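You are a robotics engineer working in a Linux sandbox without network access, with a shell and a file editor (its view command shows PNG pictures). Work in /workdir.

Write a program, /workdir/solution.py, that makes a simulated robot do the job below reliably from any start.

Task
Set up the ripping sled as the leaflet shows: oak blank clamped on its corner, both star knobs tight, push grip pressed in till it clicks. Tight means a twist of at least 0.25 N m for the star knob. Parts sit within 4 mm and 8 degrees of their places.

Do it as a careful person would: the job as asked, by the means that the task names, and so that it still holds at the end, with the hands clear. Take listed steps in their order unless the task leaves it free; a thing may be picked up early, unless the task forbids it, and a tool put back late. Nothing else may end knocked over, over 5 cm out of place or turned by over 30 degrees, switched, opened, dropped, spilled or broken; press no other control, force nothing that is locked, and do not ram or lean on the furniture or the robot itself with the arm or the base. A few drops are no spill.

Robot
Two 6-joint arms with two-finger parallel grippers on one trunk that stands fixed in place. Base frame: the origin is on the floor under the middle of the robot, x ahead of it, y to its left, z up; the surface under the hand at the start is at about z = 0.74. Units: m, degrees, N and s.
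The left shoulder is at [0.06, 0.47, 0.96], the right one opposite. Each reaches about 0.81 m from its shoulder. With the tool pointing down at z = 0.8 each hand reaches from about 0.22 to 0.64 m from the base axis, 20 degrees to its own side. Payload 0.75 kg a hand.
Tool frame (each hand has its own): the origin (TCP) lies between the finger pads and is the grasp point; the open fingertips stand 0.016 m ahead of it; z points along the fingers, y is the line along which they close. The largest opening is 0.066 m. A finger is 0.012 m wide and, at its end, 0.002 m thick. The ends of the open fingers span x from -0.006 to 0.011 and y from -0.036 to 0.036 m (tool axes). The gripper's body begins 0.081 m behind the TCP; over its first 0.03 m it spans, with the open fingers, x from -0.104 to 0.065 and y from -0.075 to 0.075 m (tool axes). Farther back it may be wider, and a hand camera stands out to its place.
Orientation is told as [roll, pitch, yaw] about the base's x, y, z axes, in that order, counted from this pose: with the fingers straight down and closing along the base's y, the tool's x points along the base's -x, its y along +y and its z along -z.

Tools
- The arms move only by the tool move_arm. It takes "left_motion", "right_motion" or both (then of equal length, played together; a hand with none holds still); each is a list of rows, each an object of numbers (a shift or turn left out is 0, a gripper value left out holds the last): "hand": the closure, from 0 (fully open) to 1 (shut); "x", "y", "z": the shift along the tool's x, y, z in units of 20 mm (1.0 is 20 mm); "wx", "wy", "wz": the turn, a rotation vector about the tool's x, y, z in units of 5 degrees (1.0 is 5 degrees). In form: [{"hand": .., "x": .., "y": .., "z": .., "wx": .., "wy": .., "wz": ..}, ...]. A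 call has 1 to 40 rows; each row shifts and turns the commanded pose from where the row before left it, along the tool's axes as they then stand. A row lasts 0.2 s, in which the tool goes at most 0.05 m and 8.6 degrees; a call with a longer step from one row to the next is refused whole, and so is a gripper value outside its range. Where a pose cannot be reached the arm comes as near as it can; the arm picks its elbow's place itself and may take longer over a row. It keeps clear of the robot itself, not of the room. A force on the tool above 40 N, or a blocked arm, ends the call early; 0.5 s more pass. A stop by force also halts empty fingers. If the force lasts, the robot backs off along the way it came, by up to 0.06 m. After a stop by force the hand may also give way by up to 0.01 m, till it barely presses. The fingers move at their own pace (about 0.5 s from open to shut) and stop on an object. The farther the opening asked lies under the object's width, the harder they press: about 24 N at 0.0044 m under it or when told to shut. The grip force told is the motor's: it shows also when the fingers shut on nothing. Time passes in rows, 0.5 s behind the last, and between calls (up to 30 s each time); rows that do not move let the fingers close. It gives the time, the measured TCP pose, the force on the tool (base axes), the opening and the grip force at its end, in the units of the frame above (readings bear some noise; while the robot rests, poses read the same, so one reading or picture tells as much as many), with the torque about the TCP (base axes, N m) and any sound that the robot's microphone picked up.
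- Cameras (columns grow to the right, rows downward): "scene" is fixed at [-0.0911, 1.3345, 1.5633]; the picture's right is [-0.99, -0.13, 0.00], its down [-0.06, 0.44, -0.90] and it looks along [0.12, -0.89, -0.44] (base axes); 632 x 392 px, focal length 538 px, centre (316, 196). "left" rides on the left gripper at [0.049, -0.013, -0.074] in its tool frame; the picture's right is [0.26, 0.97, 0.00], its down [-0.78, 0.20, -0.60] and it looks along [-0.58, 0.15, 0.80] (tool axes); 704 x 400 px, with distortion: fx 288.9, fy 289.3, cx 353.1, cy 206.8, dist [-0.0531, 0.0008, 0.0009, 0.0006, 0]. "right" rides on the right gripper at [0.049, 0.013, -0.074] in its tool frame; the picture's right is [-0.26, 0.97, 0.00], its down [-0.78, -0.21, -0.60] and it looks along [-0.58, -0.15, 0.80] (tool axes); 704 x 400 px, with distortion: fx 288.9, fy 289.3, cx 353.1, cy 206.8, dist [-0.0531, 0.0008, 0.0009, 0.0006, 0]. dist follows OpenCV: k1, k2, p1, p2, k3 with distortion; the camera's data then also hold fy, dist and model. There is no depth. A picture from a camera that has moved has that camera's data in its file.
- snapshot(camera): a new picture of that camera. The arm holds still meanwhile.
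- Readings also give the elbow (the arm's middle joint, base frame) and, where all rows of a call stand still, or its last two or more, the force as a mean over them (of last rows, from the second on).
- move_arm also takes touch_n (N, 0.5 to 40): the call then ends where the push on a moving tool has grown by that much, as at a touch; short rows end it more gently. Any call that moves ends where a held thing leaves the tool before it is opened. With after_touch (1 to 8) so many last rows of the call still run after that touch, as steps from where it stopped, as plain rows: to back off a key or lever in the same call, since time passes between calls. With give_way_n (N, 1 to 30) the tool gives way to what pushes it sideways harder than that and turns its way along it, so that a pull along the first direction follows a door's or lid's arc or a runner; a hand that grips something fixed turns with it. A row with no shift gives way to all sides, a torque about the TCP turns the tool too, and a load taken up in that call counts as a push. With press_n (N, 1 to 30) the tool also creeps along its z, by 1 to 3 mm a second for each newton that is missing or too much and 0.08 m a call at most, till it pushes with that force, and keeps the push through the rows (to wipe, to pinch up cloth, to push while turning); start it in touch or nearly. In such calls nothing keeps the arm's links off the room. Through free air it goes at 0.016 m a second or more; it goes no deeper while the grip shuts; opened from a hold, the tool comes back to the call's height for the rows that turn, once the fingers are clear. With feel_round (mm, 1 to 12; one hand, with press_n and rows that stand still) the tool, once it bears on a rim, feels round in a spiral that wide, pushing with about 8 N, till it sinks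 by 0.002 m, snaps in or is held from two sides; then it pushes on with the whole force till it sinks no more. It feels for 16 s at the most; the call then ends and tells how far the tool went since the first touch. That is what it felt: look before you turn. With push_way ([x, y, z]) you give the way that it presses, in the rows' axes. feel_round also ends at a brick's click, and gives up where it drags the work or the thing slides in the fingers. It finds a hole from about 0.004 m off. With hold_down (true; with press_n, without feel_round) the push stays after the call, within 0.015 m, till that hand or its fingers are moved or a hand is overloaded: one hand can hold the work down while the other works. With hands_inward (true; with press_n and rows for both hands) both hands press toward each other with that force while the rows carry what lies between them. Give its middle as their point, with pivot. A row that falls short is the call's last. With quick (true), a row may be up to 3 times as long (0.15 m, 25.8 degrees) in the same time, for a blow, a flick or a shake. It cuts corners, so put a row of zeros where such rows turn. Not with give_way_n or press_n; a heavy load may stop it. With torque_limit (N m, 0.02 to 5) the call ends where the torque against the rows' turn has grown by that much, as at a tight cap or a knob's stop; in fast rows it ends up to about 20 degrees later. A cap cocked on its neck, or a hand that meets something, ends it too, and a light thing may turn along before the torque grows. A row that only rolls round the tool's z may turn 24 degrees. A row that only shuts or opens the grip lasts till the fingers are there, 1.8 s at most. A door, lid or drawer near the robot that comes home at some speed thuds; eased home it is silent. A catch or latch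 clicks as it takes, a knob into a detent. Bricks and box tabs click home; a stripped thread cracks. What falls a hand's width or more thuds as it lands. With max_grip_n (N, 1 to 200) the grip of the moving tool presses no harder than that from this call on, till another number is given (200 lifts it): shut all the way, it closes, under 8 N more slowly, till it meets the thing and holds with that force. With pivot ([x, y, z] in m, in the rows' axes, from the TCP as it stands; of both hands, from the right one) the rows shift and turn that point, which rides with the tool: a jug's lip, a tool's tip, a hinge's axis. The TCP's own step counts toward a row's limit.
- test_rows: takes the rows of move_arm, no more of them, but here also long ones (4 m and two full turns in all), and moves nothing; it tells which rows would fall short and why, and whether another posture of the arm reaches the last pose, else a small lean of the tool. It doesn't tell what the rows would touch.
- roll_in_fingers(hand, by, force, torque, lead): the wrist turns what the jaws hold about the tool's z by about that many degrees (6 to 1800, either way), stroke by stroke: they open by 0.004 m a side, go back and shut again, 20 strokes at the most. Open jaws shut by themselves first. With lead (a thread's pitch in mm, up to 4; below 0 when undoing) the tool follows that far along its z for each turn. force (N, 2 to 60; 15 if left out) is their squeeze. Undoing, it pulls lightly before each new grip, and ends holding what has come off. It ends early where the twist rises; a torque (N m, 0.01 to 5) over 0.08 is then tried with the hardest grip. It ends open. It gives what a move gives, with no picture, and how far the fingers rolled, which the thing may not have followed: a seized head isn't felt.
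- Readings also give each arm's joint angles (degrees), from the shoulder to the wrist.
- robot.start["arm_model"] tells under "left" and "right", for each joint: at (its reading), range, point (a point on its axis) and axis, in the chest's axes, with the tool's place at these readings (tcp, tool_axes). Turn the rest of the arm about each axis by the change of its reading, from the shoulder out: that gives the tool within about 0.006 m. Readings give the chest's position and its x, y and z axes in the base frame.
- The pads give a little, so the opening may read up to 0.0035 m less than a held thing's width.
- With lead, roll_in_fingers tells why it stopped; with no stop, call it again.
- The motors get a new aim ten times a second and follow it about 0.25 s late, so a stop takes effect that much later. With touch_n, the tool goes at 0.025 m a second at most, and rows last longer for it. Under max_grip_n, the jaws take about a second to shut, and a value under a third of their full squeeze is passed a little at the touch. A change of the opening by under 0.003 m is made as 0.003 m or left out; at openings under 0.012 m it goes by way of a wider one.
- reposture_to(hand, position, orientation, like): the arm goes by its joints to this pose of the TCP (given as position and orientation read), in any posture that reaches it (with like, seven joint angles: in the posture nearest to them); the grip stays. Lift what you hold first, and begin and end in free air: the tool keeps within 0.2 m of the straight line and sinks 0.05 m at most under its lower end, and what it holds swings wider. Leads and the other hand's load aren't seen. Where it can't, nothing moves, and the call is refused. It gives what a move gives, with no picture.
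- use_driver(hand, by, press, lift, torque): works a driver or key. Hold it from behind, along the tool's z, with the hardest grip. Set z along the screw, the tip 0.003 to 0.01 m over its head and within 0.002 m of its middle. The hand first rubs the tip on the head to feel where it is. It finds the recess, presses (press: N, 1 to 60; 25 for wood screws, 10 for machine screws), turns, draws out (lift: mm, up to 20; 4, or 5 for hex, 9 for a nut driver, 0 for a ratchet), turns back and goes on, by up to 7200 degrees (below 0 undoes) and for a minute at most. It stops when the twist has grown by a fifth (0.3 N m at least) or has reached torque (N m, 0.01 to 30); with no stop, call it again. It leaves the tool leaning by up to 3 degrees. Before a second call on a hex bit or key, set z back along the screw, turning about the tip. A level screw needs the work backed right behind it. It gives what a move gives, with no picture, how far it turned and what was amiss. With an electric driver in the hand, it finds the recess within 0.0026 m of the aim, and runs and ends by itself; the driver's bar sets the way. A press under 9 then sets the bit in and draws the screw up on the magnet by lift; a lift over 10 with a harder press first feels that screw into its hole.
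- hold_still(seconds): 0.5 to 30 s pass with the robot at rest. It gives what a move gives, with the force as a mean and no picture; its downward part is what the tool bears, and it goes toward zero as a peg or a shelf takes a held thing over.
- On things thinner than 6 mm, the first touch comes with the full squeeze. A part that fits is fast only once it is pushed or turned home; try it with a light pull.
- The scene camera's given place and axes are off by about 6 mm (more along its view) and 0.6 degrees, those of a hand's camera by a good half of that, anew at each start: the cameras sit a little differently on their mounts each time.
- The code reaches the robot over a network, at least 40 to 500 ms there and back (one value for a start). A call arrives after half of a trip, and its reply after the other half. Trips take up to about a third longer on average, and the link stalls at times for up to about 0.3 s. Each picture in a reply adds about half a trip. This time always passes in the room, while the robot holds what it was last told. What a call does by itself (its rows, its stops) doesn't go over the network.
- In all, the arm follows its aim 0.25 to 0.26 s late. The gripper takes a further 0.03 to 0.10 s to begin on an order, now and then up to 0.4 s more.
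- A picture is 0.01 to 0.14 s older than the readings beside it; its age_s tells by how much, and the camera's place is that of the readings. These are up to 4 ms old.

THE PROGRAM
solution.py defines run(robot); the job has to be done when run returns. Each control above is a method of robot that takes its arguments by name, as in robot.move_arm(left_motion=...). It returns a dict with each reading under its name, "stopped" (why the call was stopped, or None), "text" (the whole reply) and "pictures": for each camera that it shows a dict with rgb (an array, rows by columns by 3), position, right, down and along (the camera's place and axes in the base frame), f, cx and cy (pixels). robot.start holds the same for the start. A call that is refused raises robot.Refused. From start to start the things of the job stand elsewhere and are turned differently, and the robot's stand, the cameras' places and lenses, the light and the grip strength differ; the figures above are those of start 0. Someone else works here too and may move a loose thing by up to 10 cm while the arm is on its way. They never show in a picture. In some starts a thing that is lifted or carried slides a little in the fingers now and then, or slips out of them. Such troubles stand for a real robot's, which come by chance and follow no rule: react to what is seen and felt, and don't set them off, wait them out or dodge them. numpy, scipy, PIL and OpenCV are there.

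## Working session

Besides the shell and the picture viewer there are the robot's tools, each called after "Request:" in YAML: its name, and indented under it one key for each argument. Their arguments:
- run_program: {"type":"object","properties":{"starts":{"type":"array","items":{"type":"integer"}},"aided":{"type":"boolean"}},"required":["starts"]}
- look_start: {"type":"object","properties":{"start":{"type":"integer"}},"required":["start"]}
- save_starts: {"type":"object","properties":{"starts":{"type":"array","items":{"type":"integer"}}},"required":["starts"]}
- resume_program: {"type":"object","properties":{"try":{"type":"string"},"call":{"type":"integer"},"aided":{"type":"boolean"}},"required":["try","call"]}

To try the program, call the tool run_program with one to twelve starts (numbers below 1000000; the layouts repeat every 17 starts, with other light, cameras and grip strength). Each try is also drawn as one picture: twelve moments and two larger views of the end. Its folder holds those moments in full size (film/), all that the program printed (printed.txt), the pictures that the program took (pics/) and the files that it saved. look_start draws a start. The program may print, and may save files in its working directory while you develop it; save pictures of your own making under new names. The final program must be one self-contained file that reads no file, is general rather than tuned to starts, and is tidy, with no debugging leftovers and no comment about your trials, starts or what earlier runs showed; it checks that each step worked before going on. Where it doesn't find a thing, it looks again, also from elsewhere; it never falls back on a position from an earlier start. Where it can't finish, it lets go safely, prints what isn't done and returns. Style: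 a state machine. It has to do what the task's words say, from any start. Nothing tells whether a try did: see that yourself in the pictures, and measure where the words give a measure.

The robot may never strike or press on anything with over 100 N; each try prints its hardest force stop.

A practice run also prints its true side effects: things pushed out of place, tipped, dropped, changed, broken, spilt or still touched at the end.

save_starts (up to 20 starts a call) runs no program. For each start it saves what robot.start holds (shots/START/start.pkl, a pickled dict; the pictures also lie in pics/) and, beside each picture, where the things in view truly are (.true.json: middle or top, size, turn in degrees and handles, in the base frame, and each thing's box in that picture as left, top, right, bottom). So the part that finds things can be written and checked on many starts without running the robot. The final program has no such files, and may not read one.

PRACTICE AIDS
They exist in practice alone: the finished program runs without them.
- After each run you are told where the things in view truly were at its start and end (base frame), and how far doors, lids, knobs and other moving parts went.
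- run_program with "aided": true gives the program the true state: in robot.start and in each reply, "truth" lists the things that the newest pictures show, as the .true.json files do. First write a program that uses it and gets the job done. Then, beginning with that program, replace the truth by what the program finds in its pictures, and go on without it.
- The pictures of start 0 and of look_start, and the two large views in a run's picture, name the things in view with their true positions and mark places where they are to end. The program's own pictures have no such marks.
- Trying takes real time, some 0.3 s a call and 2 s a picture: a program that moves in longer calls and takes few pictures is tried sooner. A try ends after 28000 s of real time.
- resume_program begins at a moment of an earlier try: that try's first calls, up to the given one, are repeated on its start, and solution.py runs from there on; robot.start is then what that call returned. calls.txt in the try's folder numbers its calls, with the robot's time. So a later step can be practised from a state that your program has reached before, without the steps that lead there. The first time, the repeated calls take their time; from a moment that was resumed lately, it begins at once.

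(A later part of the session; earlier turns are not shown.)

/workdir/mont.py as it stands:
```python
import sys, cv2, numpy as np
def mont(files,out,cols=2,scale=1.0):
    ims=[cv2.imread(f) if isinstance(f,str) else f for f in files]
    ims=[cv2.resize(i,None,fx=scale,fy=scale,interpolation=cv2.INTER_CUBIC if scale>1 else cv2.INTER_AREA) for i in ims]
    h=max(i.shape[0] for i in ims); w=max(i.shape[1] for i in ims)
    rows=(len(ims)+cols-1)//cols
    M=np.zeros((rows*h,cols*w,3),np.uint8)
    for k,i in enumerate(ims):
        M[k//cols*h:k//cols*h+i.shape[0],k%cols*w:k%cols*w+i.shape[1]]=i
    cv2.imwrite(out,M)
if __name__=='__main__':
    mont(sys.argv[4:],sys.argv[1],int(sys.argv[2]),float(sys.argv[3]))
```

View /workdir/v/a.png

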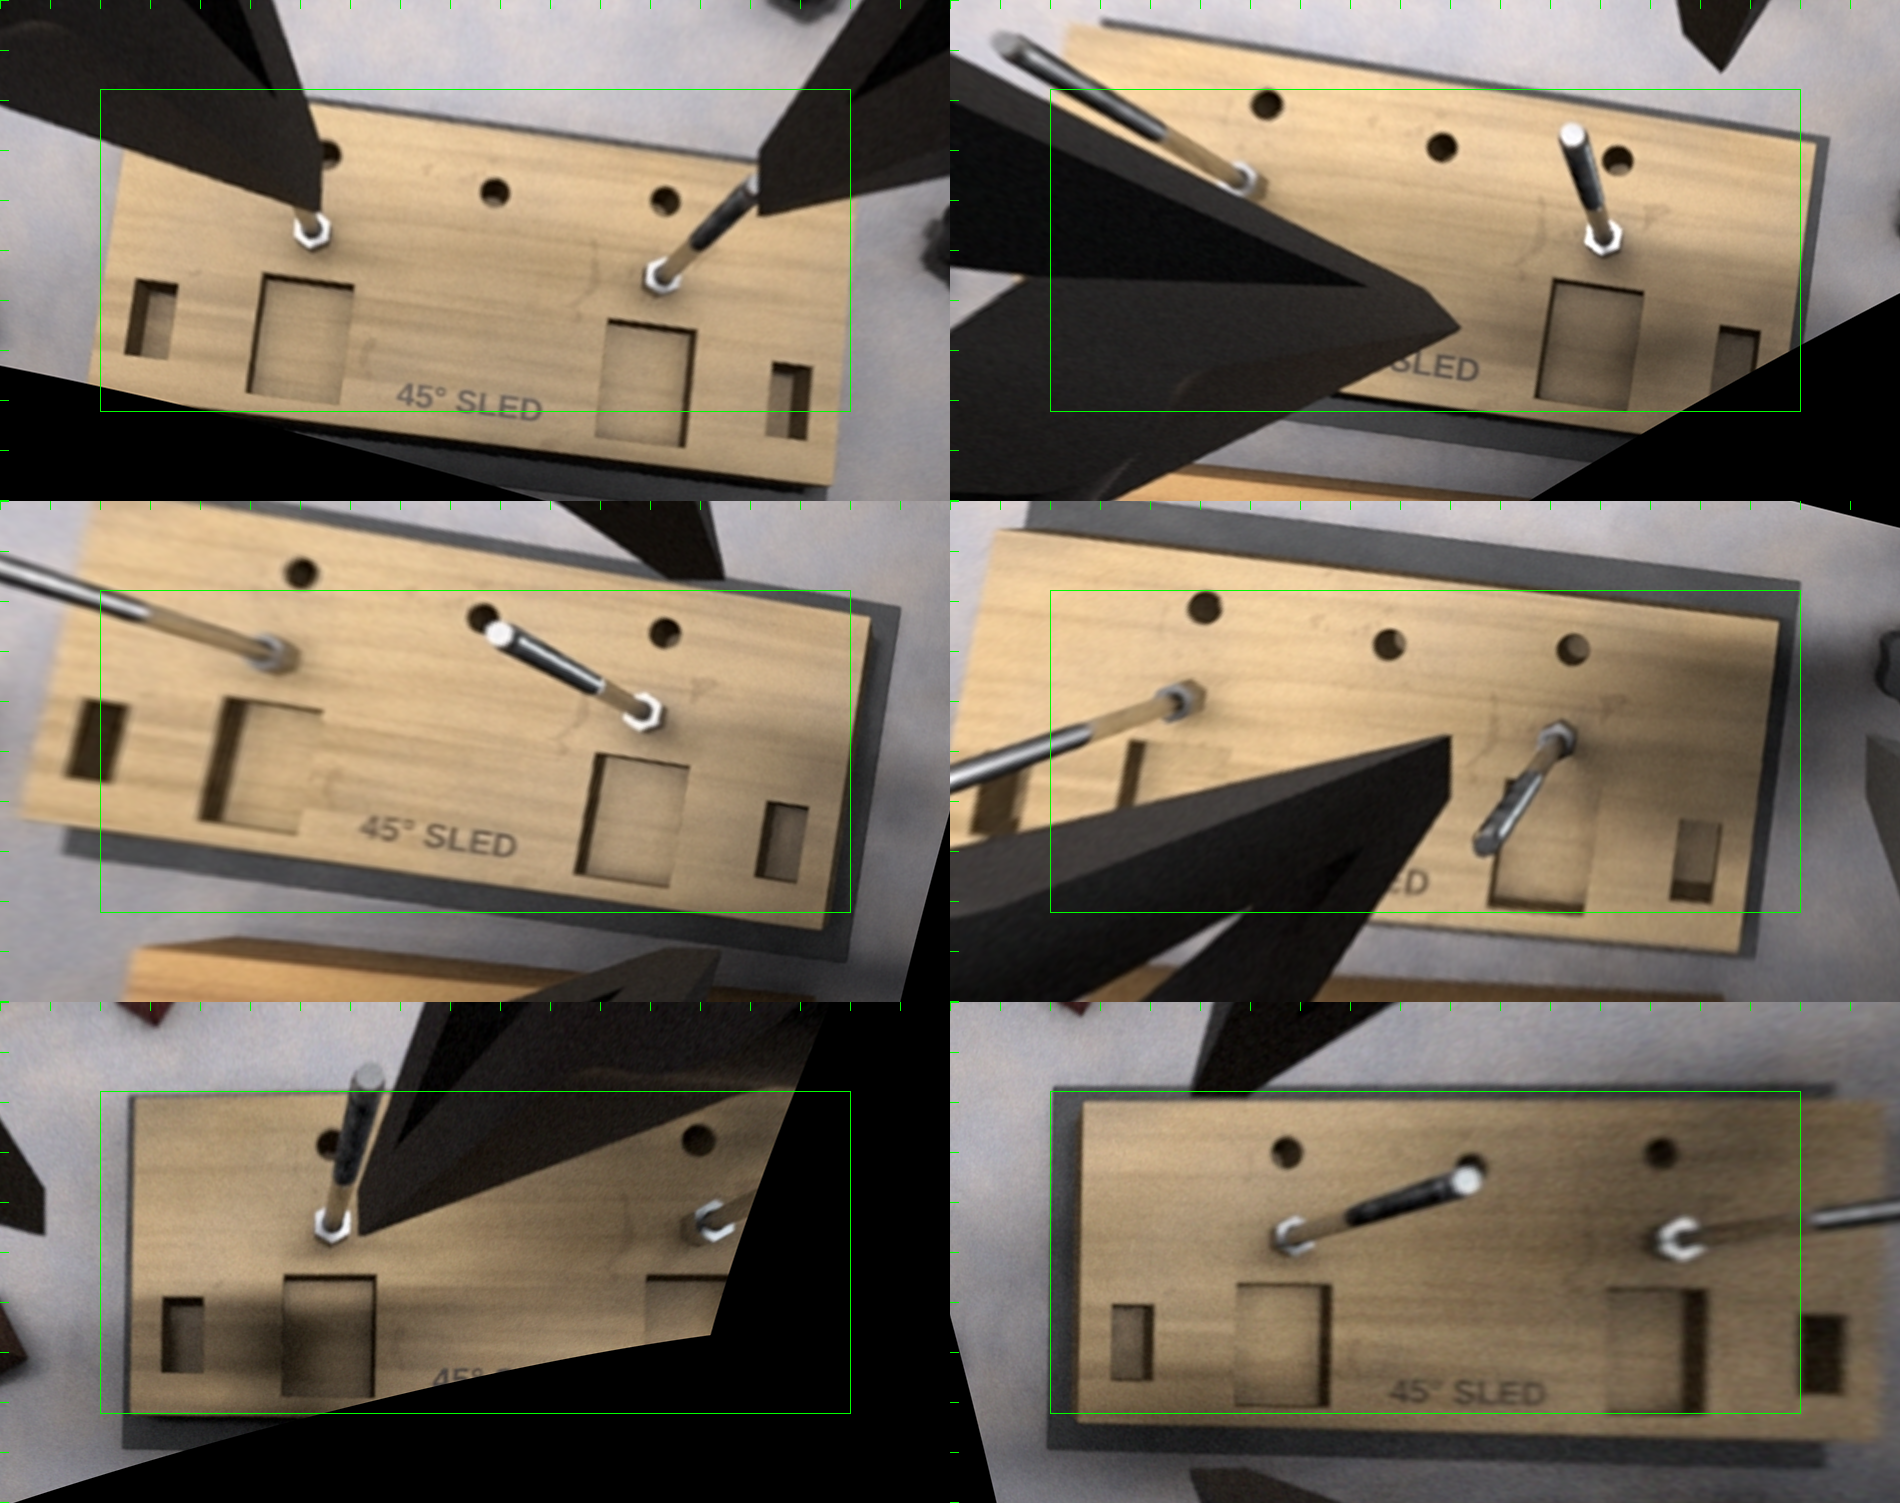

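View /workdir/v/b.png

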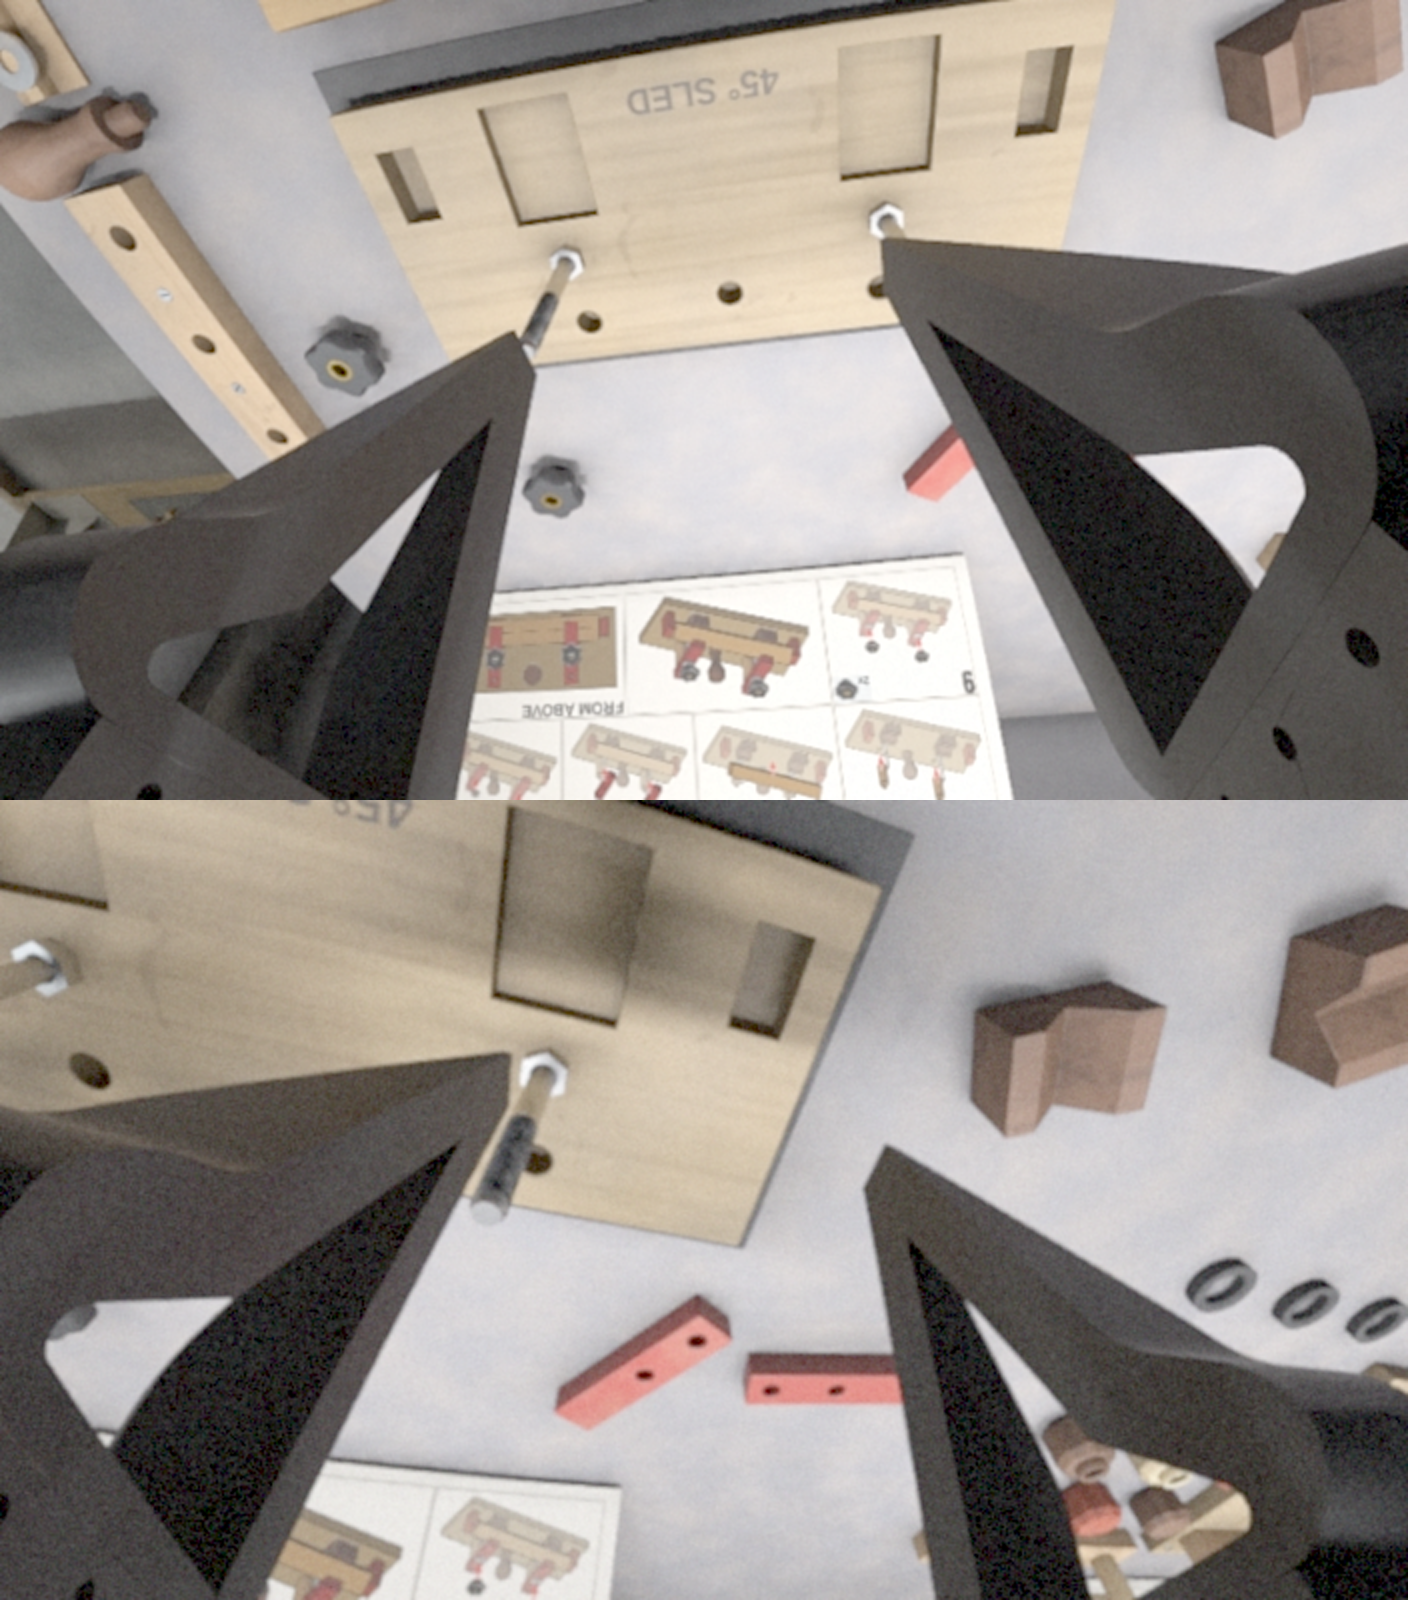

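```bash
mkdir -p /workdir/src; cd /workdir; cat > src/a_geom.py <<'E'
import math

import cv2
import numpy as np
from scipy.spatial.transform import Rotation

MM = 0.001
DEG = math.pi / 180
UP = np.array([0.0, 0.0, 1.0])


# ---------------------------------------------------------------- rigid motions

def rot(vector):
    return cv2.Rodrigues(np.asarray(vector, float))[0]


def rot_x(a):
    c, s = math.cos(a), math.sin(a)
    return np.array([[1, 0, 0], [0, c, -s], [0, s, c]])


def rot_y(a):
    c, s = math.cos(a), math.sin(a)
    return np.array([[c, 0, s], [0, 1, 0], [-s, 0, c]])


def rot_z(a):
    c, s = math.cos(a), math.sin(a)
    return np.array([[c, -s, 0], [s, c, 0], [0, 0, 1]])


def rotvec(R):
    v = np.array([R[2, 1] - R[1, 2], R[0, 2] - R[2, 0], R[1, 0] - R[0, 1]]) / 2
    s, c = math.sqrt(v @ v), (R[0, 0] + R[1, 1] + R[2, 2] - 1) / 2
    if c < -0.9:
        return Rotation.from_matrix(R).as_rotvec()
    return v if s < 1e-9 else v * math.atan2(s, c) / s


def frame(R=None, p=(0, 0, 0)):
    T = np.eye(4)
    if R is not None:
        T[:3, :3] = R
    T[:3, 3] = p
    return T


def shift(x=0.0, y=0.0, z=0.0):
    return frame(None, (x, y, z))


def inv(T):
    return frame(T[:3, :3].T, -T[:3, :3].T @ T[:3, 3])


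def apply(T, points):
    return np.asarray(points, float) @ T[:3, :3].T + T[:3, 3]


def nudge(step):
    """The small motion given as three shifts and a rotation vector."""
    return frame(rot(step[3:]), step[:3])


def gap(A, B):
    """The small motion, in A's axes, that takes A to B."""
    D = inv(A) @ B
    return np.r_[D[:3, 3], rotvec(D[:3, :3])]


def skew(v):
    return np.array([[0, -v[2], v[1]], [v[2], 0, -v[0]], [-v[1], v[0], 0]])


def adjoint(T):
    """Maps a small motion from T's own axes into those that T is given in."""
    A = np.zeros((6, 6))
    A[:3, :3] = A[3:, 3:] = T[:3, :3]
    A[:3, 3:] = skew(T[:3, 3]) @ T[:3, :3]
    return A


def spread(*sigmas):
    """A covariance from three deviations in millimetres and three in degrees."""
    return np.diag((np.array(sigmas, float) * [MM, MM, MM, DEG, DEG, DEG]) ** 2)


def norm(v):
    return float(np.linalg.norm(v))


def unit(v):
    v = np.asarray(v, float)
    return v / np.maximum(np.linalg.norm(v, axis=-1, keepdims=True), 1e-12)


def wrap(a, period=2 * math.pi):
    return (a + period / 2) % period - period / 2


def heading(v):
    return math.atan2(v[1], v[0])
E
cat > src/b_shape.py <<'E'
from a_geom import *


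# ---------------------------------------------------------------- shapes

def prism_planes(outline, z0, z1):
    """Half-spaces n.p <= d of an upright prism over a convex, anticlockwise outline."""
    a = np.asarray(outline, float)
    along = unit(np.roll(a, -1, 0) - a)
    n = np.c_[along[:, 1], -along[:, 0]]
    sides = np.c_[n, np.zeros(len(a)), (n * a).sum(1)]
    return np.vstack([sides, [0, 0, 1, z1], [0, 0, -1, -z0]])


def rectangle(size_x, size_y, x=0.0, y=0.0):
    return np.array([[-1, -1], [1, -1], [1, 1], [-1, 1]]) * [size_x / 2, size_y / 2] + [x, y]


def polygon(radius, x=0.0, y=0.0, sides=12, turn=0.0):
    a = np.arange(sides) * 2 * math.pi / sides + turn
    return np.c_[x + radius * np.cos(a), y + radius * np.sin(a)]


def entry_exit(planes, starts, end):
    """The span of each segment from starts to end that lies within a convex solid."""
    room = planes[:, 3] - starts @ planes[:, :3].T
    rate = room - (planes[:, 3] - planes[:, :3] @ end)
    rate[np.abs(rate) < 1e-12] = 1e-12
    t = room / rate
    return (np.maximum(np.where(rate < 0, t, -1).max(1), 0), np.minimum(np.where(rate > 0, t, 2).min(1), 1))


class Shape:
    """A rigid thing as its creases, its turned surfaces and its convex solids with their cavities."""

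    def __init__(self, spacing=1.5 * MM):
        self.spacing = spacing
        self.points = np.zeros((0, 3))
        self.tangents = np.zeros((0, 3))
        self.turned = np.zeros((0, 6))
        self.solids = []

    def add(self, points, tangents):
        self.points = np.vstack([self.points, points])
        self.tangents = np.vstack([self.tangents, np.broadcast_to(tangents, points.shape)])

    def line(self, a, b):
        a, b = np.array(a, float), np.array(b, float)
        count = max(1, round(norm(b - a) / self.spacing) - 1)
        self.add(a + np.outer(np.arange(1, count + 1) / (count + 1), b - a), unit(b - a))

    def loop(self, outline, z):
        for a, b in zip(outline, np.roll(outline, -1, 0)):
            self.line([*a, z], [*b, z])

    def circle(self, radius, z, x=0.0, y=0.0):
        count = max(20, round(2 * math.pi * radius / self.spacing))
        ring = polygon(1, sides=count)
        self.add(np.c_[ring * radius + [x, y], np.full(count, z)], np.c_[-ring[:, 1], ring[:, 0], np.zeros(count)])

    def cage(self, outline, z0, z1):
        self.loop(outline, z0)
        self.loop(outline, z1)
        for corner in outline:
            self.line([*corner, z0], [*corner, z1])

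    def solid(self, planes, cavities=()):
        self.solids.append((planes, list(cavities)))

    def lathe(self, profile, x=0.0, y=0.0):
        """A turned surface; the profile lists (radius, height) going upward."""
        profile = np.asarray(profile, float)
        for a, b in zip(profile, profile[1:]):
            count = max(1, round(norm(b - a) / self.spacing))
            at = a + np.outer((np.arange(count) + 0.5) / count, b - a)
            along = unit(b - a)
            self.turned = np.vstack([self.turned, np.c_[at, np.tile([along[1], -along[0], x, y], (count, 1))]])

    def rod(self, radius, z0, z1, x=0.0, y=0.0, cavities=()):
        self.circle(radius, z0, x, y)
        self.circle(radius, z1, x, y)
        self.lathe([(radius, z0), (radius, z1)], x, y)
        self.solid(prism_planes(polygon(radius, x, y), z0, z1), cavities)

    def hides(self, points, eye):
        """Which of the points the shape hides from the eye."""
        hidden = np.zeros(len(points), bool)
        least = 0.7 * MM / np.linalg.norm(points - eye, axis=1)
        for planes, cavities in self.solids:
            t0, t1 = entry_exit(planes, points, eye)
            hit = np.flatnonzero((t1 - t0 > least) & ~hidden)
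            for cavity in cavities:
                if len(hit):
                    c0, c1 = entry_exit(cavity, points[hit], eye)
                    open_span = np.maximum(np.minimum(c1, t1[hit]) - np.maximum(c0, t0[hit]), 0)
                    hit = hit[t1[hit] - t0[hit] - open_span > least[hit]]
            hidden[hit] = True
        return hidden

    def outlines(self, eye):
        """The points and tangents of all creases and contours that face the eye."""
        r, z, nr, nz, x, y = self.turned.T
        reach = np.hypot(eye[0] - x, eye[1] - y)
        cosine = (nr * r - nz * (eye[2] - z)) / (nr * reach + 1e-12)
        ok = np.abs(cosine) < 0.98
        r, z, nr, nz, x, y = np.tile(self.turned[ok], (2, 1)).T
        half = np.arccos(cosine[ok])
        angle = np.arctan2(eye[1] - y, eye[0] - x) + np.r_[half, -half]
        c, s = np.cos(angle), np.sin(angle)
        contour = np.c_[x + r * c, y + r * s, z]
        points = np.vstack([self.points, contour])
        tangents = np.vstack([self.tangents, unit(np.cross(np.c_[nr * c, nr * s, nz], contour - eye))])
        seen = ~self.hides(points, eye)
        return points[seen], tangents[seen]
E
cat > fitlib.py <<'E'
import sys; sys.path.insert(0,'/workdir/src')
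from b_shape import *
import pickle
np.set_printoptions(precision=2,suppress=True,linewidth=200)
class View:
    def __init__(s,pic):
        s.f=np.array([pic['f'],pic['fy']]); s.c=np.array([pic['cx'],pic['cy']]); s.k=np.array(pic['dist'],float)
        s.rgb=pic['rgb']; s.img=cv2.GaussianBlur(s.rgb.astype(np.float32),(0,0),0.6)
        s.free=np.ones(s.rgb.shape[:2],np.uint8)
        R=np.array([pic['right'],pic['down'],pic['along']]).T; u,_,v=np.linalg.svd(R); s.given=frame(u@v,pic['position'])
    def pixels(s,P):
        z=np.maximum(P[...,2],1e-4); x=P[...,0]/z; y=P[...,1]/z
        r2=np.minimum(x*x+y*y,4.); k1,k2,p1,p2,k3=s.k
        g=1+r2*(k1+r2*(k2+r2*k3))
        return np.stack([x*g+2*p1*x*y+p2*(r2+2*x*x),y*g+p1*(r2+2*y*y)+2*p2*x*y],-1)*s.f+s.c
    def rays(s,uv):
        K=np.array([[s.f[0],0,s.c[0]],[0,s.f[1],s.c[1]],[0,0,1]])
        a=cv2.undistortPointsIter(np.asarray(uv,float).reshape(-1,1,2),K,s.k,None,None,(3,30,1e-9))[:,0]
        return np.c_[a,np.ones(len(a))]
    def open_at(s,uv):
        i=np.rint(uv).astype(int); h,w=s.free.shape
        ok=(i[...,0]>1)&(i[...,0]<w-2)&(i[...,1]>1)&(i[...,1]<h-2)
        return ok&(s.free[np.clip(i[...,1],0,h-1),np.clip(i[...,0],0,w-1)]>0)
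def probe(view,shape,T,reach,others=(),pts=None):
    eye=inv(T)[:3,3]
    P,Tn=shape.outlines(eye) if pts is None else pts
    idx=np.arange(len(P))
    C=apply(T,P); uv=view.pixels(C); ok=view.open_at(uv)&(C[:,2]>0.02)
    for sh,To in others:
        Ti=inv(To); ok[ok]&=~sh.hides(apply(Ti,C[ok]),Ti[:3,3])
    P,Tn,C,uv,idx=P[ok],Tn[ok],C[ok],uv[ok],idx[ok]
    if len(P)==0: return None
    t=unit(view.pixels(C+1e-4*Tn@T[:3,:3].T)-uv); n=np.c_[t[:,1],-t[:,0]]
    G=np.stack([((view.pixels(C+1e-5*T[:3,k])-uv)*n).sum(1)/1e-5 for k in range(3)],1)
    J=np.c_[G,np.cross(P,G)]
    step=0.5 if reach<5 else 1.
    s=np.arange(-reach-1.,reach+1.01,step)
    at=uv[:,None]+s[None,:,None]*n[:,None]
    prof=sum(cv2.remap(view.img,(at+o*t[:,None]).astype(np.float32),None,cv2.INTER_CUBIC,borderMode=cv2.BORDER_REPLICATE) for o in(-1,0,1))/3
    m=int(round(0.5/step+0.01))
    d=(prof[:,2*m:]-prof[:,:-2*m])/(2*m*step)
    g=np.linalg.norm(d,axis=2)/math.sqrt(3)
    g*=view.open_at(at[:,m:-m]); s=s[m:-m]
    a,b,c=g[:,:-2],g[:,1:-1],g[:,2:]
    peak=(b>a)&(b>=c)&(a>0)&(c>0)
    off=s[1:-1]+step*0.5*(a-c)/np.minimum(a-2*b+c,-1e-6)*peak
    level=prof[:,m+1:-m-1].mean(2)
    st=np.where(peak,b/(0.03*level+2.),0)
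    return dict(P=P,uv=uv,n=n,J=J,off=off,st=st,idx=idx,sign=np.sign(d[:,1:-1].sum(2)))
def fit(view,shape,T0,cov,sigmas=(6,3,1.5,0.8),others=(),T=None):
    T=T0 if T is None else T; W0=np.linalg.inv(cov)
    for sg in sigmas:
        m=probe(view,shape,T,max(3,round(2.5*sg)),others)
        if m is None: return T0,None,0,None
        J,off=m['J'],m['off']; q=m['st']**2/(1+m['st']**2)
        x=np.zeros(6); x0=gap(T,T0)
        for it in range(5):
            e=off-(J@x)[:,None]
            w=q*np.exp(-0.5*(e/sg)**2); tot=w.sum(1); y=(w*off).sum(1)/(tot+1e-9); w=tot/(tot+0.3)
            H=J.T@(J*w[:,None])/(sg*sg*3); 
            x=np.linalg.solve(H+W0,J.T@(w*y)/(sg*sg*3)+W0@x0)
        T=T@nudge(x)
    m['w']=w;m['res']=y-J@x
    return T,H,float((q*np.exp(-0.5*e**2)).max(1).mean()),m
def draw(view,items,scale=2,gam=0.7,crop=None):
    im=(255*(view.rgb[...,::-1]/255.)**gam).astype(np.uint8)
    im=cv2.resize(im,None,fx=scale,fy=scale,interpolation=cv2.INTER_CUBIC)
    for k,(sh,T) in enumerate(items):
        P,_=sh.outlines(inv(T)[:3,3]); C=apply(T,P); uv=view.pixels(C); ok=view.open_at(uv)&(C[:,2]>0.02)
        for j,(s2,T2) in enumerate(items):
            if j!=k: Ti=inv(T2); ok[ok]&=~s2.hides(apply(Ti,C[ok]),Ti[:3,3])
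        for u in uv[ok]: cv2.circle(im,tuple(np.rint(((u+.5)*scale-.5)*16).astype(int).tolist()),10,[(0,255,0),(255,255,0),(0,255,255),(255,0,255)][k%4],-1,cv2.LINE_AA,4)
    if crop is not None:
        x0,y0,x1,y1=crop; im=im[max(0,int(y0*scale)):int(y1*scale),max(0,int(x0*scale)):int(x1*scale)]
    return im
E
cat > sledfit.py <<'E'
from fitlib import *
from mont import mont
G0=dict(L=300,W=130,H=18,px=-34,py=70,pl=49.5,pw=37.5,pd=5,sx=-34,sy=129,sl=31.5,sw=17.5,sd=10,hx=44,hy=70,hr=6.3,gx=38,gr=6.3,tx=10,ty=70,tr=4,th=76)
def sled(g,sp=3*MM):
    g={k:v*MM for k,v in g.items()}
    s=Shape(sp); cav=[]
    o=rectangle(g['W'],g['L']); s.loop(o,0)
    for sg in(-1,1):
        for (x,y,l,w,d) in((g['px'],g['py'],g['pl'],g['pw'],g['pd']),(g['sx'],g['sy'],g['sl'],g['sw'],g['sd'])):
            r=rectangle(l,w,x,sg*y); s.loop(r,0); s.loop(r,-d); cav.append(prism_planes(r,-d,0.01))
        s.circle(g['hr'],0,g['hx'],sg*g['hy'])
        s.circle(g['tr'],g['th'],g['tx'],sg*g['ty']); s.lathe([(g['tr'],0.045),(g['tr'],0.072)],g['tx'],sg*g['ty'])
        s.solid(prism_planes(polygon(g['tr'],g['tx'],sg*g['ty']),0,g['th']))
    s.circle(g['gr'],0,g['gx'],0)
    s.solid(prism_planes(o,-g['H'],0),cav)
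    return s
def crude_mask(log,h):
    st=np.array([d['pic']['rgb'].max(2) for d in log if d['h']==h]); m=(np.percentile(st,65,axis=0)<85).astype(np.uint8)
    n,lab,s,_=cv2.connectedComponentsWithStats(m); out=np.zeros_like(m)
    for k in range(1,n):
        if s[k,4]>8000: out|=(lab==k).astype(np.uint8)
    return 1-cv2.dilate(out,np.ones((9,9),np.uint8))
if __name__=='__main__':
    log=pickle.load(open('runs/005_start0/log.pkl','rb'))
    S=sled(G0); W=shift(0.442,-0.025,0.761); masks={h:crude_mask(log,h) for h in('left','right')}
    ims=[];out=[]
    for i,d in enumerate(log):
        v=View(d['pic']); v.free=masks[d['h']]
        best=None
        cov=spread(15,15,10,4,4,6)
        for yaw in (-7,0,7):
          for dx,dy in((0,0),(-.012,0),(.012,0),(0,-.012),(0,.012)):
            tcp=np.array(d[d['h']+'_position'])
            T0=inv(v.given)@shift(*tcp)@frame(rot_z(yaw*DEG),(dx,dy,0))@shift(*-tcp)@W
            r=fit(v,S,T0,cov,(12,8,5,3,2,1.2,0.8))
            if best is None or r[2]>best[2]: best=r
        print(i,d['h'],round(best[2],2),len(best[3]['w']),gap(inv(v.given)@W,best[0])/[MM,MM,MM,DEG,DEG,DEG])
        out.append(best[0]); ims.append(draw(v,[(S,best[0])],1))
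    pickle.dump((out,masks),open('v/poses005.pkl','wb'))
    mont(ims[:12],'v/a.png',3,0.95)
E
time python3 sledfit.py
```

```text
0 right 0.78 586 [-15.1   -7.3   -6.06   1.7    4.07  -6.8 ]
1 right 0.73 519 [-11.74  -3.93  -3.28   1.97   3.83  -7.03]
2 right 0.65 433 [ 0.38 -3.   -0.63  2.07  3.44 -8.31]
3 right 0.69 345 [ 8.13 -3.03  1.14  2.23  2.16 -8.33]
4 right 0.59 352 [  7.06 -14.21  -3.09   1.7    3.93  -8.53]
5 right 0.52 398 [-12.3  -11.56  -3.02   1.36   1.15  -8.3 ]
6 right 0.66 552 [-15.21 -11.82  -9.87   2.26   4.13  -7.94]
7 right 0.83 408 [ 4.18 -1.   -0.07  2.45  2.5  -7.99]
8 right 0.78 674 [14.95  0.78  2.78  3.06  2.37 -8.43]
9 right 0.75 566 [25.32  3.02  6.68  3.19  2.33 -8.93]
10 right 0.7 598 [31.92 -4.83  6.56  3.57  3.95 -9.14]
11 right 0.72 481 [10.57  8.25  5.    3.42  3.13 -8.16]
12 right 0.76 500 [ 6.35 15.22  8.01  3.61  3.43 -7.4 ]
13 right 0.73 456 [ 4.82 11.6   5.91  3.12  3.63 -7.7 ]
14 right 0.73 466 [ 4.64 11.8   6.13  3.18  3.57 -7.74]
15 right 0.74 455 [ 4.69 11.24  5.89  3.15  3.58 -7.73]
16 right 0.74 528 [-1.36 16.65 11.57  3.21  3.96 -6.09]
17 left 0.62 432 [ -2.09 -13.     1.52  -2.27  -0.45  -1.04]
18 left 0.68 304 [ -1.93 -11.87   3.73  -2.4    0.21  -0.89]
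19 left 0.5 379 [ -6.9  -11.05   1.51  -2.38  -2.05  -1.04]
20 left 0.69 388 [ -2.5  -12.12  -2.63  -2.5    0.93  -1.19]
21 left 0.74 403 [ -4.67 -12.75   2.16  -2.71  -0.87  -1.12]
22 left 0.74 671 [ -5.95 -12.72   3.93  -2.72  -0.42  -0.96]
23 left 0.71 508 [ -4.72 -10.04   5.44  -2.64  -0.57  -0.77]
24 left 0.66 605 [ 4.16 -7.18  7.91 -1.79 -1.54  0.37]
25 left 0.72 513 [ -6.48 -10.08   2.87  -2.56  -0.1   -1.12]
26 left 0.75 470 [-4.5  -8.5   3.61 -2.78 -0.53 -1.81]
27 left 0.67 457 [-3.54 -7.82  3.8  -2.7  -0.23 -1.4 ]
28 left 0.66 456 [-3.69 -7.6   3.46 -2.75 -0.17 -1.4 ]
29 left 0.68 453 [-3.72 -7.64  3.53 -2.74 -0.21 -1.38]
30 left 0.68 556 [  1.69 -11.73   4.72  -2.68  -0.45  -1.76]
real	0m12.557s
user	0m12.492s
sys	0m0.196s
```

View /workdir/v/a.png

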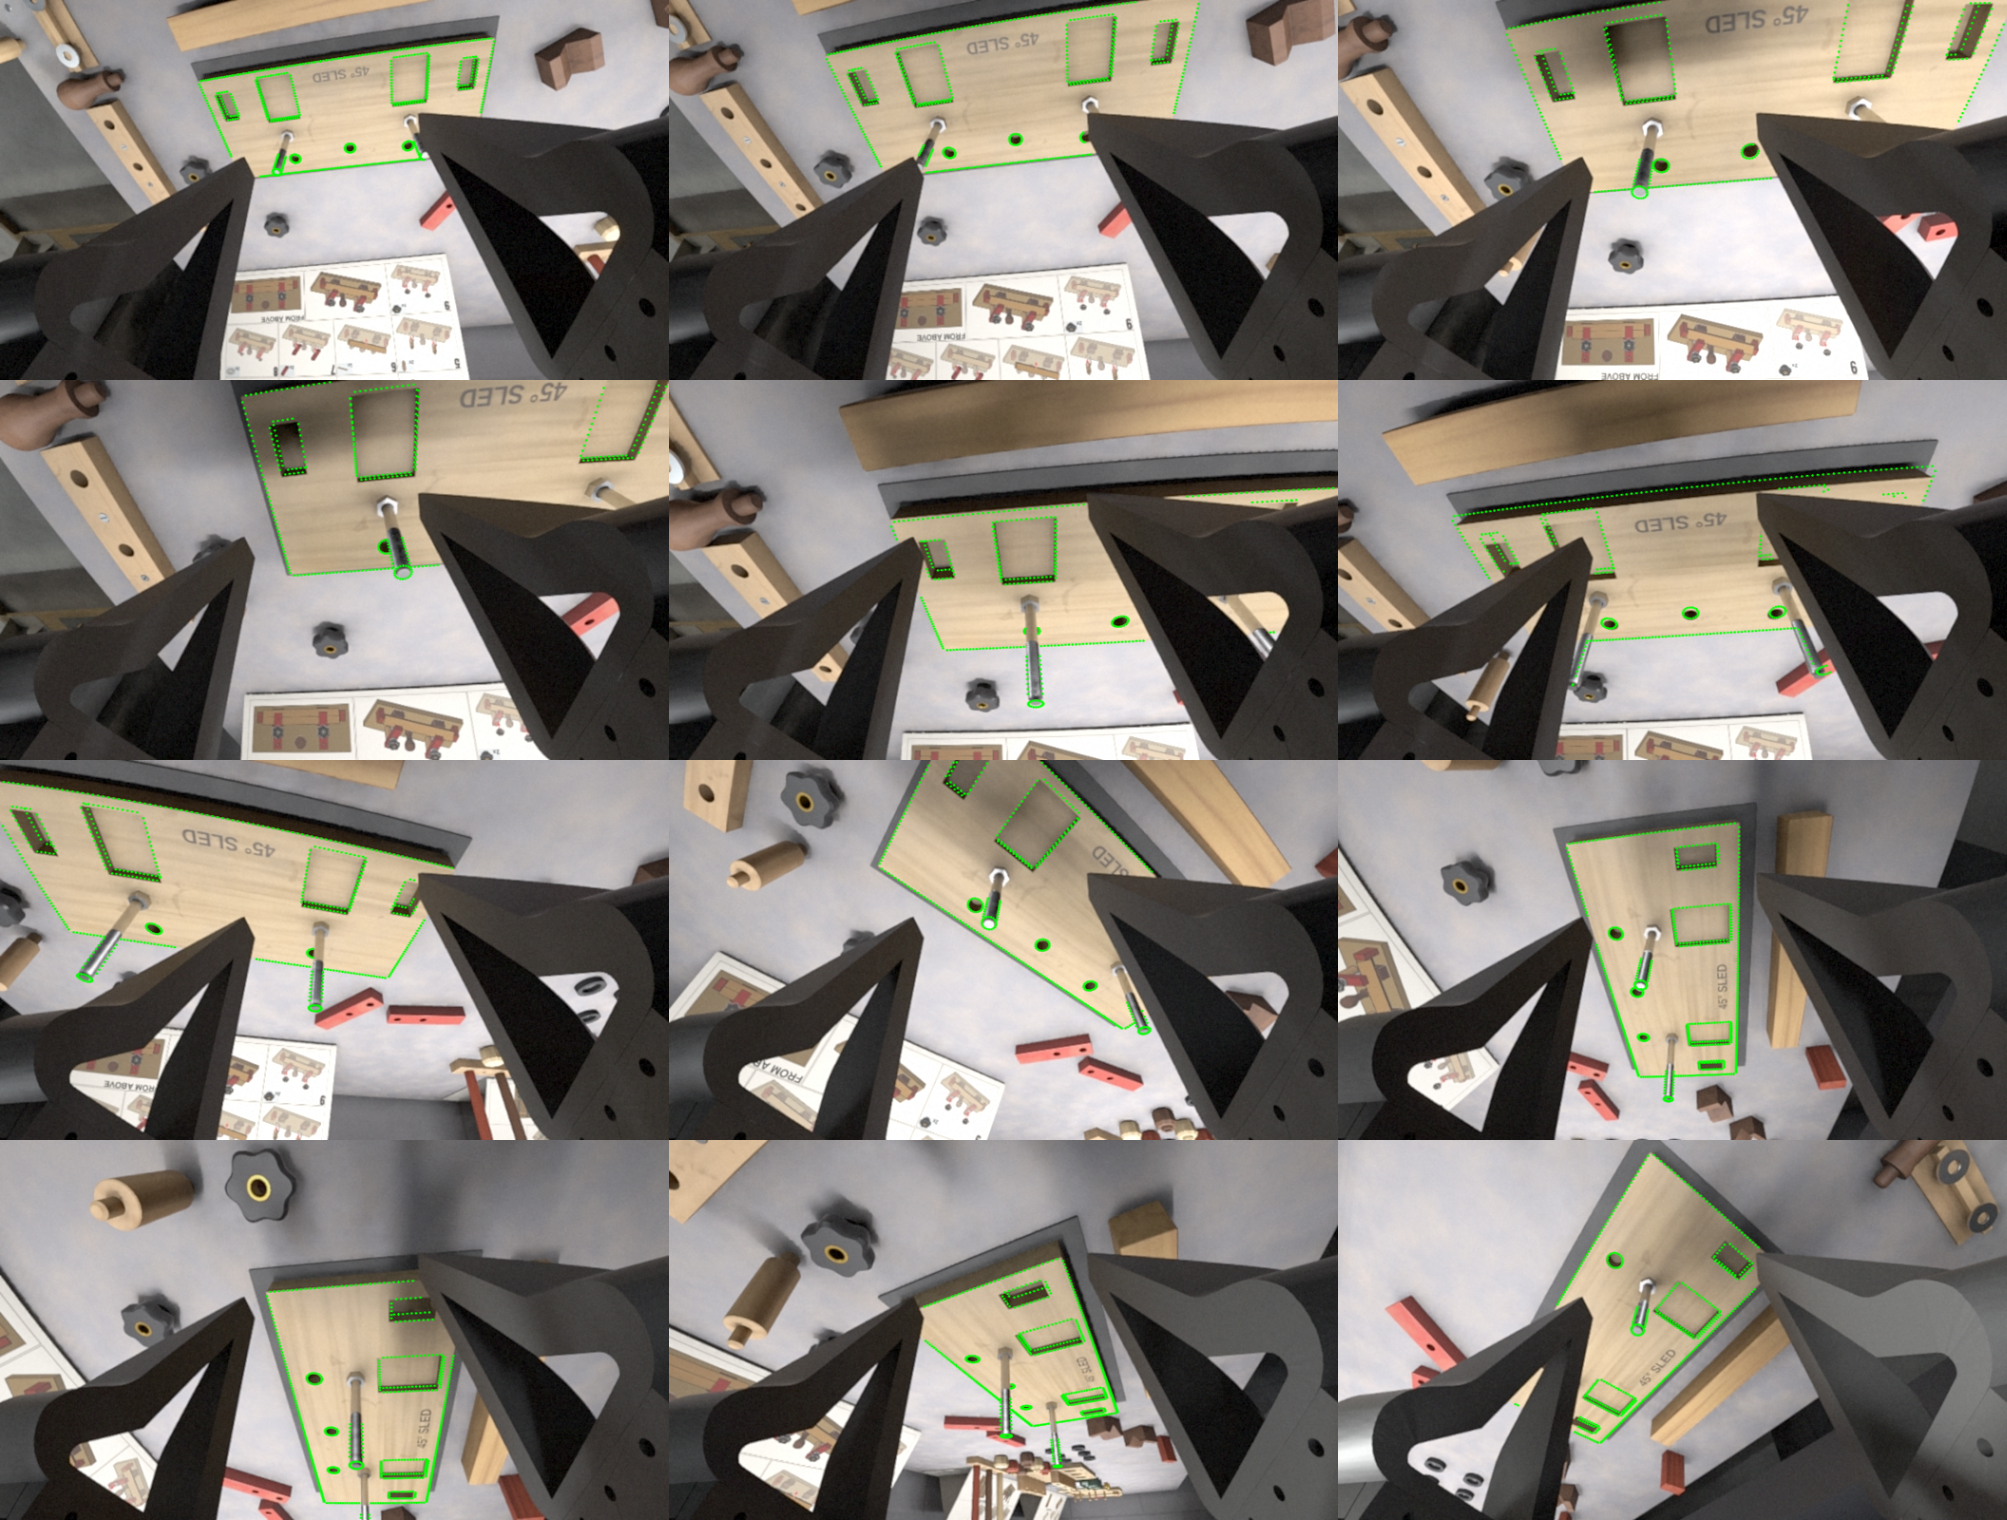

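```bash
cd /workdir; cat >> fitlib.py <<'E'
def allpts(shape,eye):
    h=shape.hides; shape.hides=lambda p,e:np.zeros(len(p),bool); r=shape.outlines(eye); shape.hides=h; return r
def bundle(build,g,free,views,Ts,covs=None,lens=False,iters=8,sg0=2.,others=None,verbose=True,T0s=None,gsig=3.):
    g=dict(g); Ts=list(Ts); T0s=T0s or list(Ts)
    ng=len(free); nl=11 if lens else 1; N=ng+nl; bias=0.
    for it in range(iters):
        sg=max(0.6,sg0*0.7**it)
        S=build(g); Sp=[build({**g,k:g[k]+1e-4}) for k in free]
        A=np.eye(N)/gsig**2; b=np.zeros(N); keep=[]; rs=[]
        for i,(v,T) in enumerate(zip(views,Ts)):
            eye=inv(T)[:3,3]; P,Tn=allpts(S,eye); vis=~S.hides(P,eye)
            m=probe(v,S,T,max(3,round(2.5*sg)),others[i] if others else (),pts=(P[vis],Tn[vis]))
            if m is None: keep.append(None); continue
            off=m['off']-bias*m['sign']; q=m['st']**2/(1+m['st']**2); w=q*np.exp(-0.5*(off/sg)**2); tot=w.sum(1); y=(w*off).sum(1)/(tot+1e-9); sgn=(w*m['sign']).sum(1)/(tot+1e-9); w=tot/(tot+.3)/sg**2/3
            Jg=np.zeros((len(y),N))
            for k,s2 in enumerate(Sp):
                P2=allpts(s2,eye)[0]
                if len(P2)==len(P): Jg[:,k]=(m['J'][:,:3]*((P2-P)[vis][m['idx']]/1e-4)).sum(1)
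            Jg[:,ng]=sgn
            if lens:
                o=ng+1+5*v.side; xy=(m['uv']-v.c)/v.f; n=m['n']; r2=(xy**2).sum(1)
                Jg[:,o:o+5]=np.c_[n[:,0]*xy[:,0],n[:,1]*xy[:,1],n,(n*xy*v.f).sum(1)*r2*0.01]
            W0=np.linalg.inv(covs[i] if covs else spread(30,30,30,10,10,10))
            J=m['J']; H=J.T@(J*w[:,None])+W0; B=J.T@(Jg*w[:,None]); c=J.T@(w*y)+W0@gap(T,T0s[i]); Hi=np.linalg.inv(H)
            A+=Jg.T@(Jg*w[:,None])-B.T@Hi@B; b+=Jg.T@(w*y)-B.T@Hi@c; keep.append((Hi,B,c)); rs.append(np.sqrt((w*y*y).sum()/w.sum()))
        x=np.linalg.solve(A,b)*(1.3 if it<iters-1 else 1)
        for k,n in enumerate(free): g[n]+=x[k]
        bias+=x[ng]
        if lens:
            for v in views:
                o=ng+1+5*v.side; v.f=v.f+x[o:o+2]; v.c=v.c+x[o+2:o+4]; v.k=v.k+[0.01*x[o+4],0,0,0,0]
        for i,k in enumerate(keep):
            if k: Ts[i]=Ts[i]@nudge(k[0]@(k[2]-k[1]@x))
    sd=np.sqrt(np.diag(np.linalg.inv(A)))
    if verbose: print({n:(round(float(g[n]),2),round(float(sd[k]),2)) for k,n in enumerate(free)},'bias',round(bias,3),'rms',np.mean(rs))
    return g,Ts
E
python3 - <<'E'
from sledfit import *
log=pickle.load(open('runs/005_start0/log.pkl','rb'))
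Ts,masks=pickle.load(open('v/poses005.pkl','rb'))
use=[i for i in range(len(log)) if i not in (5,19,14,15,28,29)]
def mk():
    vs=[]
    for i in use:
        v=View(log[i]['pic']); v.free=masks[log[i]['h']]; v.side=int(log[i]['h']=='left'); vs.append(v)
    return vs
free=[k for k in G0 if k not in('L','H')]
vs=mk()
g,T2=bundle(sled,G0,free,vs,[Ts[i] for i in use],iters=12,sg0=3)
S=sled(g)
T2=[fit(v,S,T,spread(5,5,5,2,2,2),(3,2,1.2,.8))[0] for v,T in zip(vs,T2)]
g,T2=bundle(sled,g,free,vs,T2,iters=10,sg0=1)
g2,T3=bundle(sled,g,free,vs,T2,iters=12,sg0=1,lens=True)
print(vs[0].f,vs[0].c,vs[0].k*100,vs[-1].f,vs[-1].c,vs[-1].k*100)
vs=mk();S=sled(g)
mont([draw(vs[k],[(S,T2[k])],3,crop=(200,0,520,240)) for k in (2,3,4,6)],'v/a.png',2)
pickle.dump((g,use,T2),open('v/ba005.pkl','wb'))
E
```

```text
{'W': (128.88, 0.06), 'px': (-32.05, 0.04), 'py': (70.07, 0.03), 'pl': (49.5, 3.0), 'pw': (37.52, 0.06), 'pd': (7.84, 0.08), 'sx': (-31.97, 0.05), 'sy': (129.04, 0.04), 'sl': (31.5, 3.0), 'sw': (17.19, 0.08), 'sd': (13.5, 0.13), 'hx': (44.1, 0.06), 'hy': (70.08, 0.06), 'hr': (6.21, 0.04), 'gx': (38.08, 0.08), 'gr': (6.02, 0.06), 'tx': (10.18, 0.07), 'ty': (69.99, 0.05), 'tr': (3.87, 0.03), 'th': (75.18, 0.07)} bias -0.067 rms 0.2752611930176766
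{'W': (128.88, 0.06), 'px': (-32.06, 0.04), 'py': (70.08, 0.03), 'pl': (49.5, 3.0), 'pw': (37.54, 0.06), 'pd': (7.87, 0.08), 'sx': (-31.98, 0.05), 'sy': (129.05, 0.04), 'sl': (31.5, 3.0), 'sw': (17.21, 0.08), 'sd': (13.57, 0.13), 'hx': (44.11, 0.06), 'hy': (70.08, 0.06), 'hr': (6.22, 0.04), 'gx': (38.08, 0.08), 'gr': (6.03, 0.06), 'tx': (10.16, 0.07), 'ty': (69.97, 0.05), 'tr': (3.9, 0.03), 'th': (74.65, 0.08)} bias -0.081 rms 0.27008567229318775
{'W': (128.94, 0.07), 'px': (-32.07, 0.04), 'py': (70.08, 0.03), 'pl': (49.5, 3.0), 'pw': (37.54, 0.06), 'pd': (7.87, 0.09), 'sx': (-31.99, 0.05), 'sy': (129.05, 0.04), 'sl': (31.5, 3.0), 'sw': (17.19, 0.08), 'sd': (13.66, 0.14), 'hx': (44.13, 0.06), 'hy': (70.08, 0.06), 'hr': (6.22, 0.04), 'gx': (38.11, 0.09), 'gr': (6.02, 0.06), 'tx': (10.14, 0.07), 'ty': (70.0, 0.06), 'tr': (3.9, 0.03), 'th': (75.25, 0.25)} bias -0.072 rms 0.2659654433350662
[291.02 290.63] [352.56 208.87] [-5.31  0.08  0.09  0.06  0.  ] [290.76 290.14] [352.43 209.35] [-5.26  0.08  0.09  0.06  0.  ]
```

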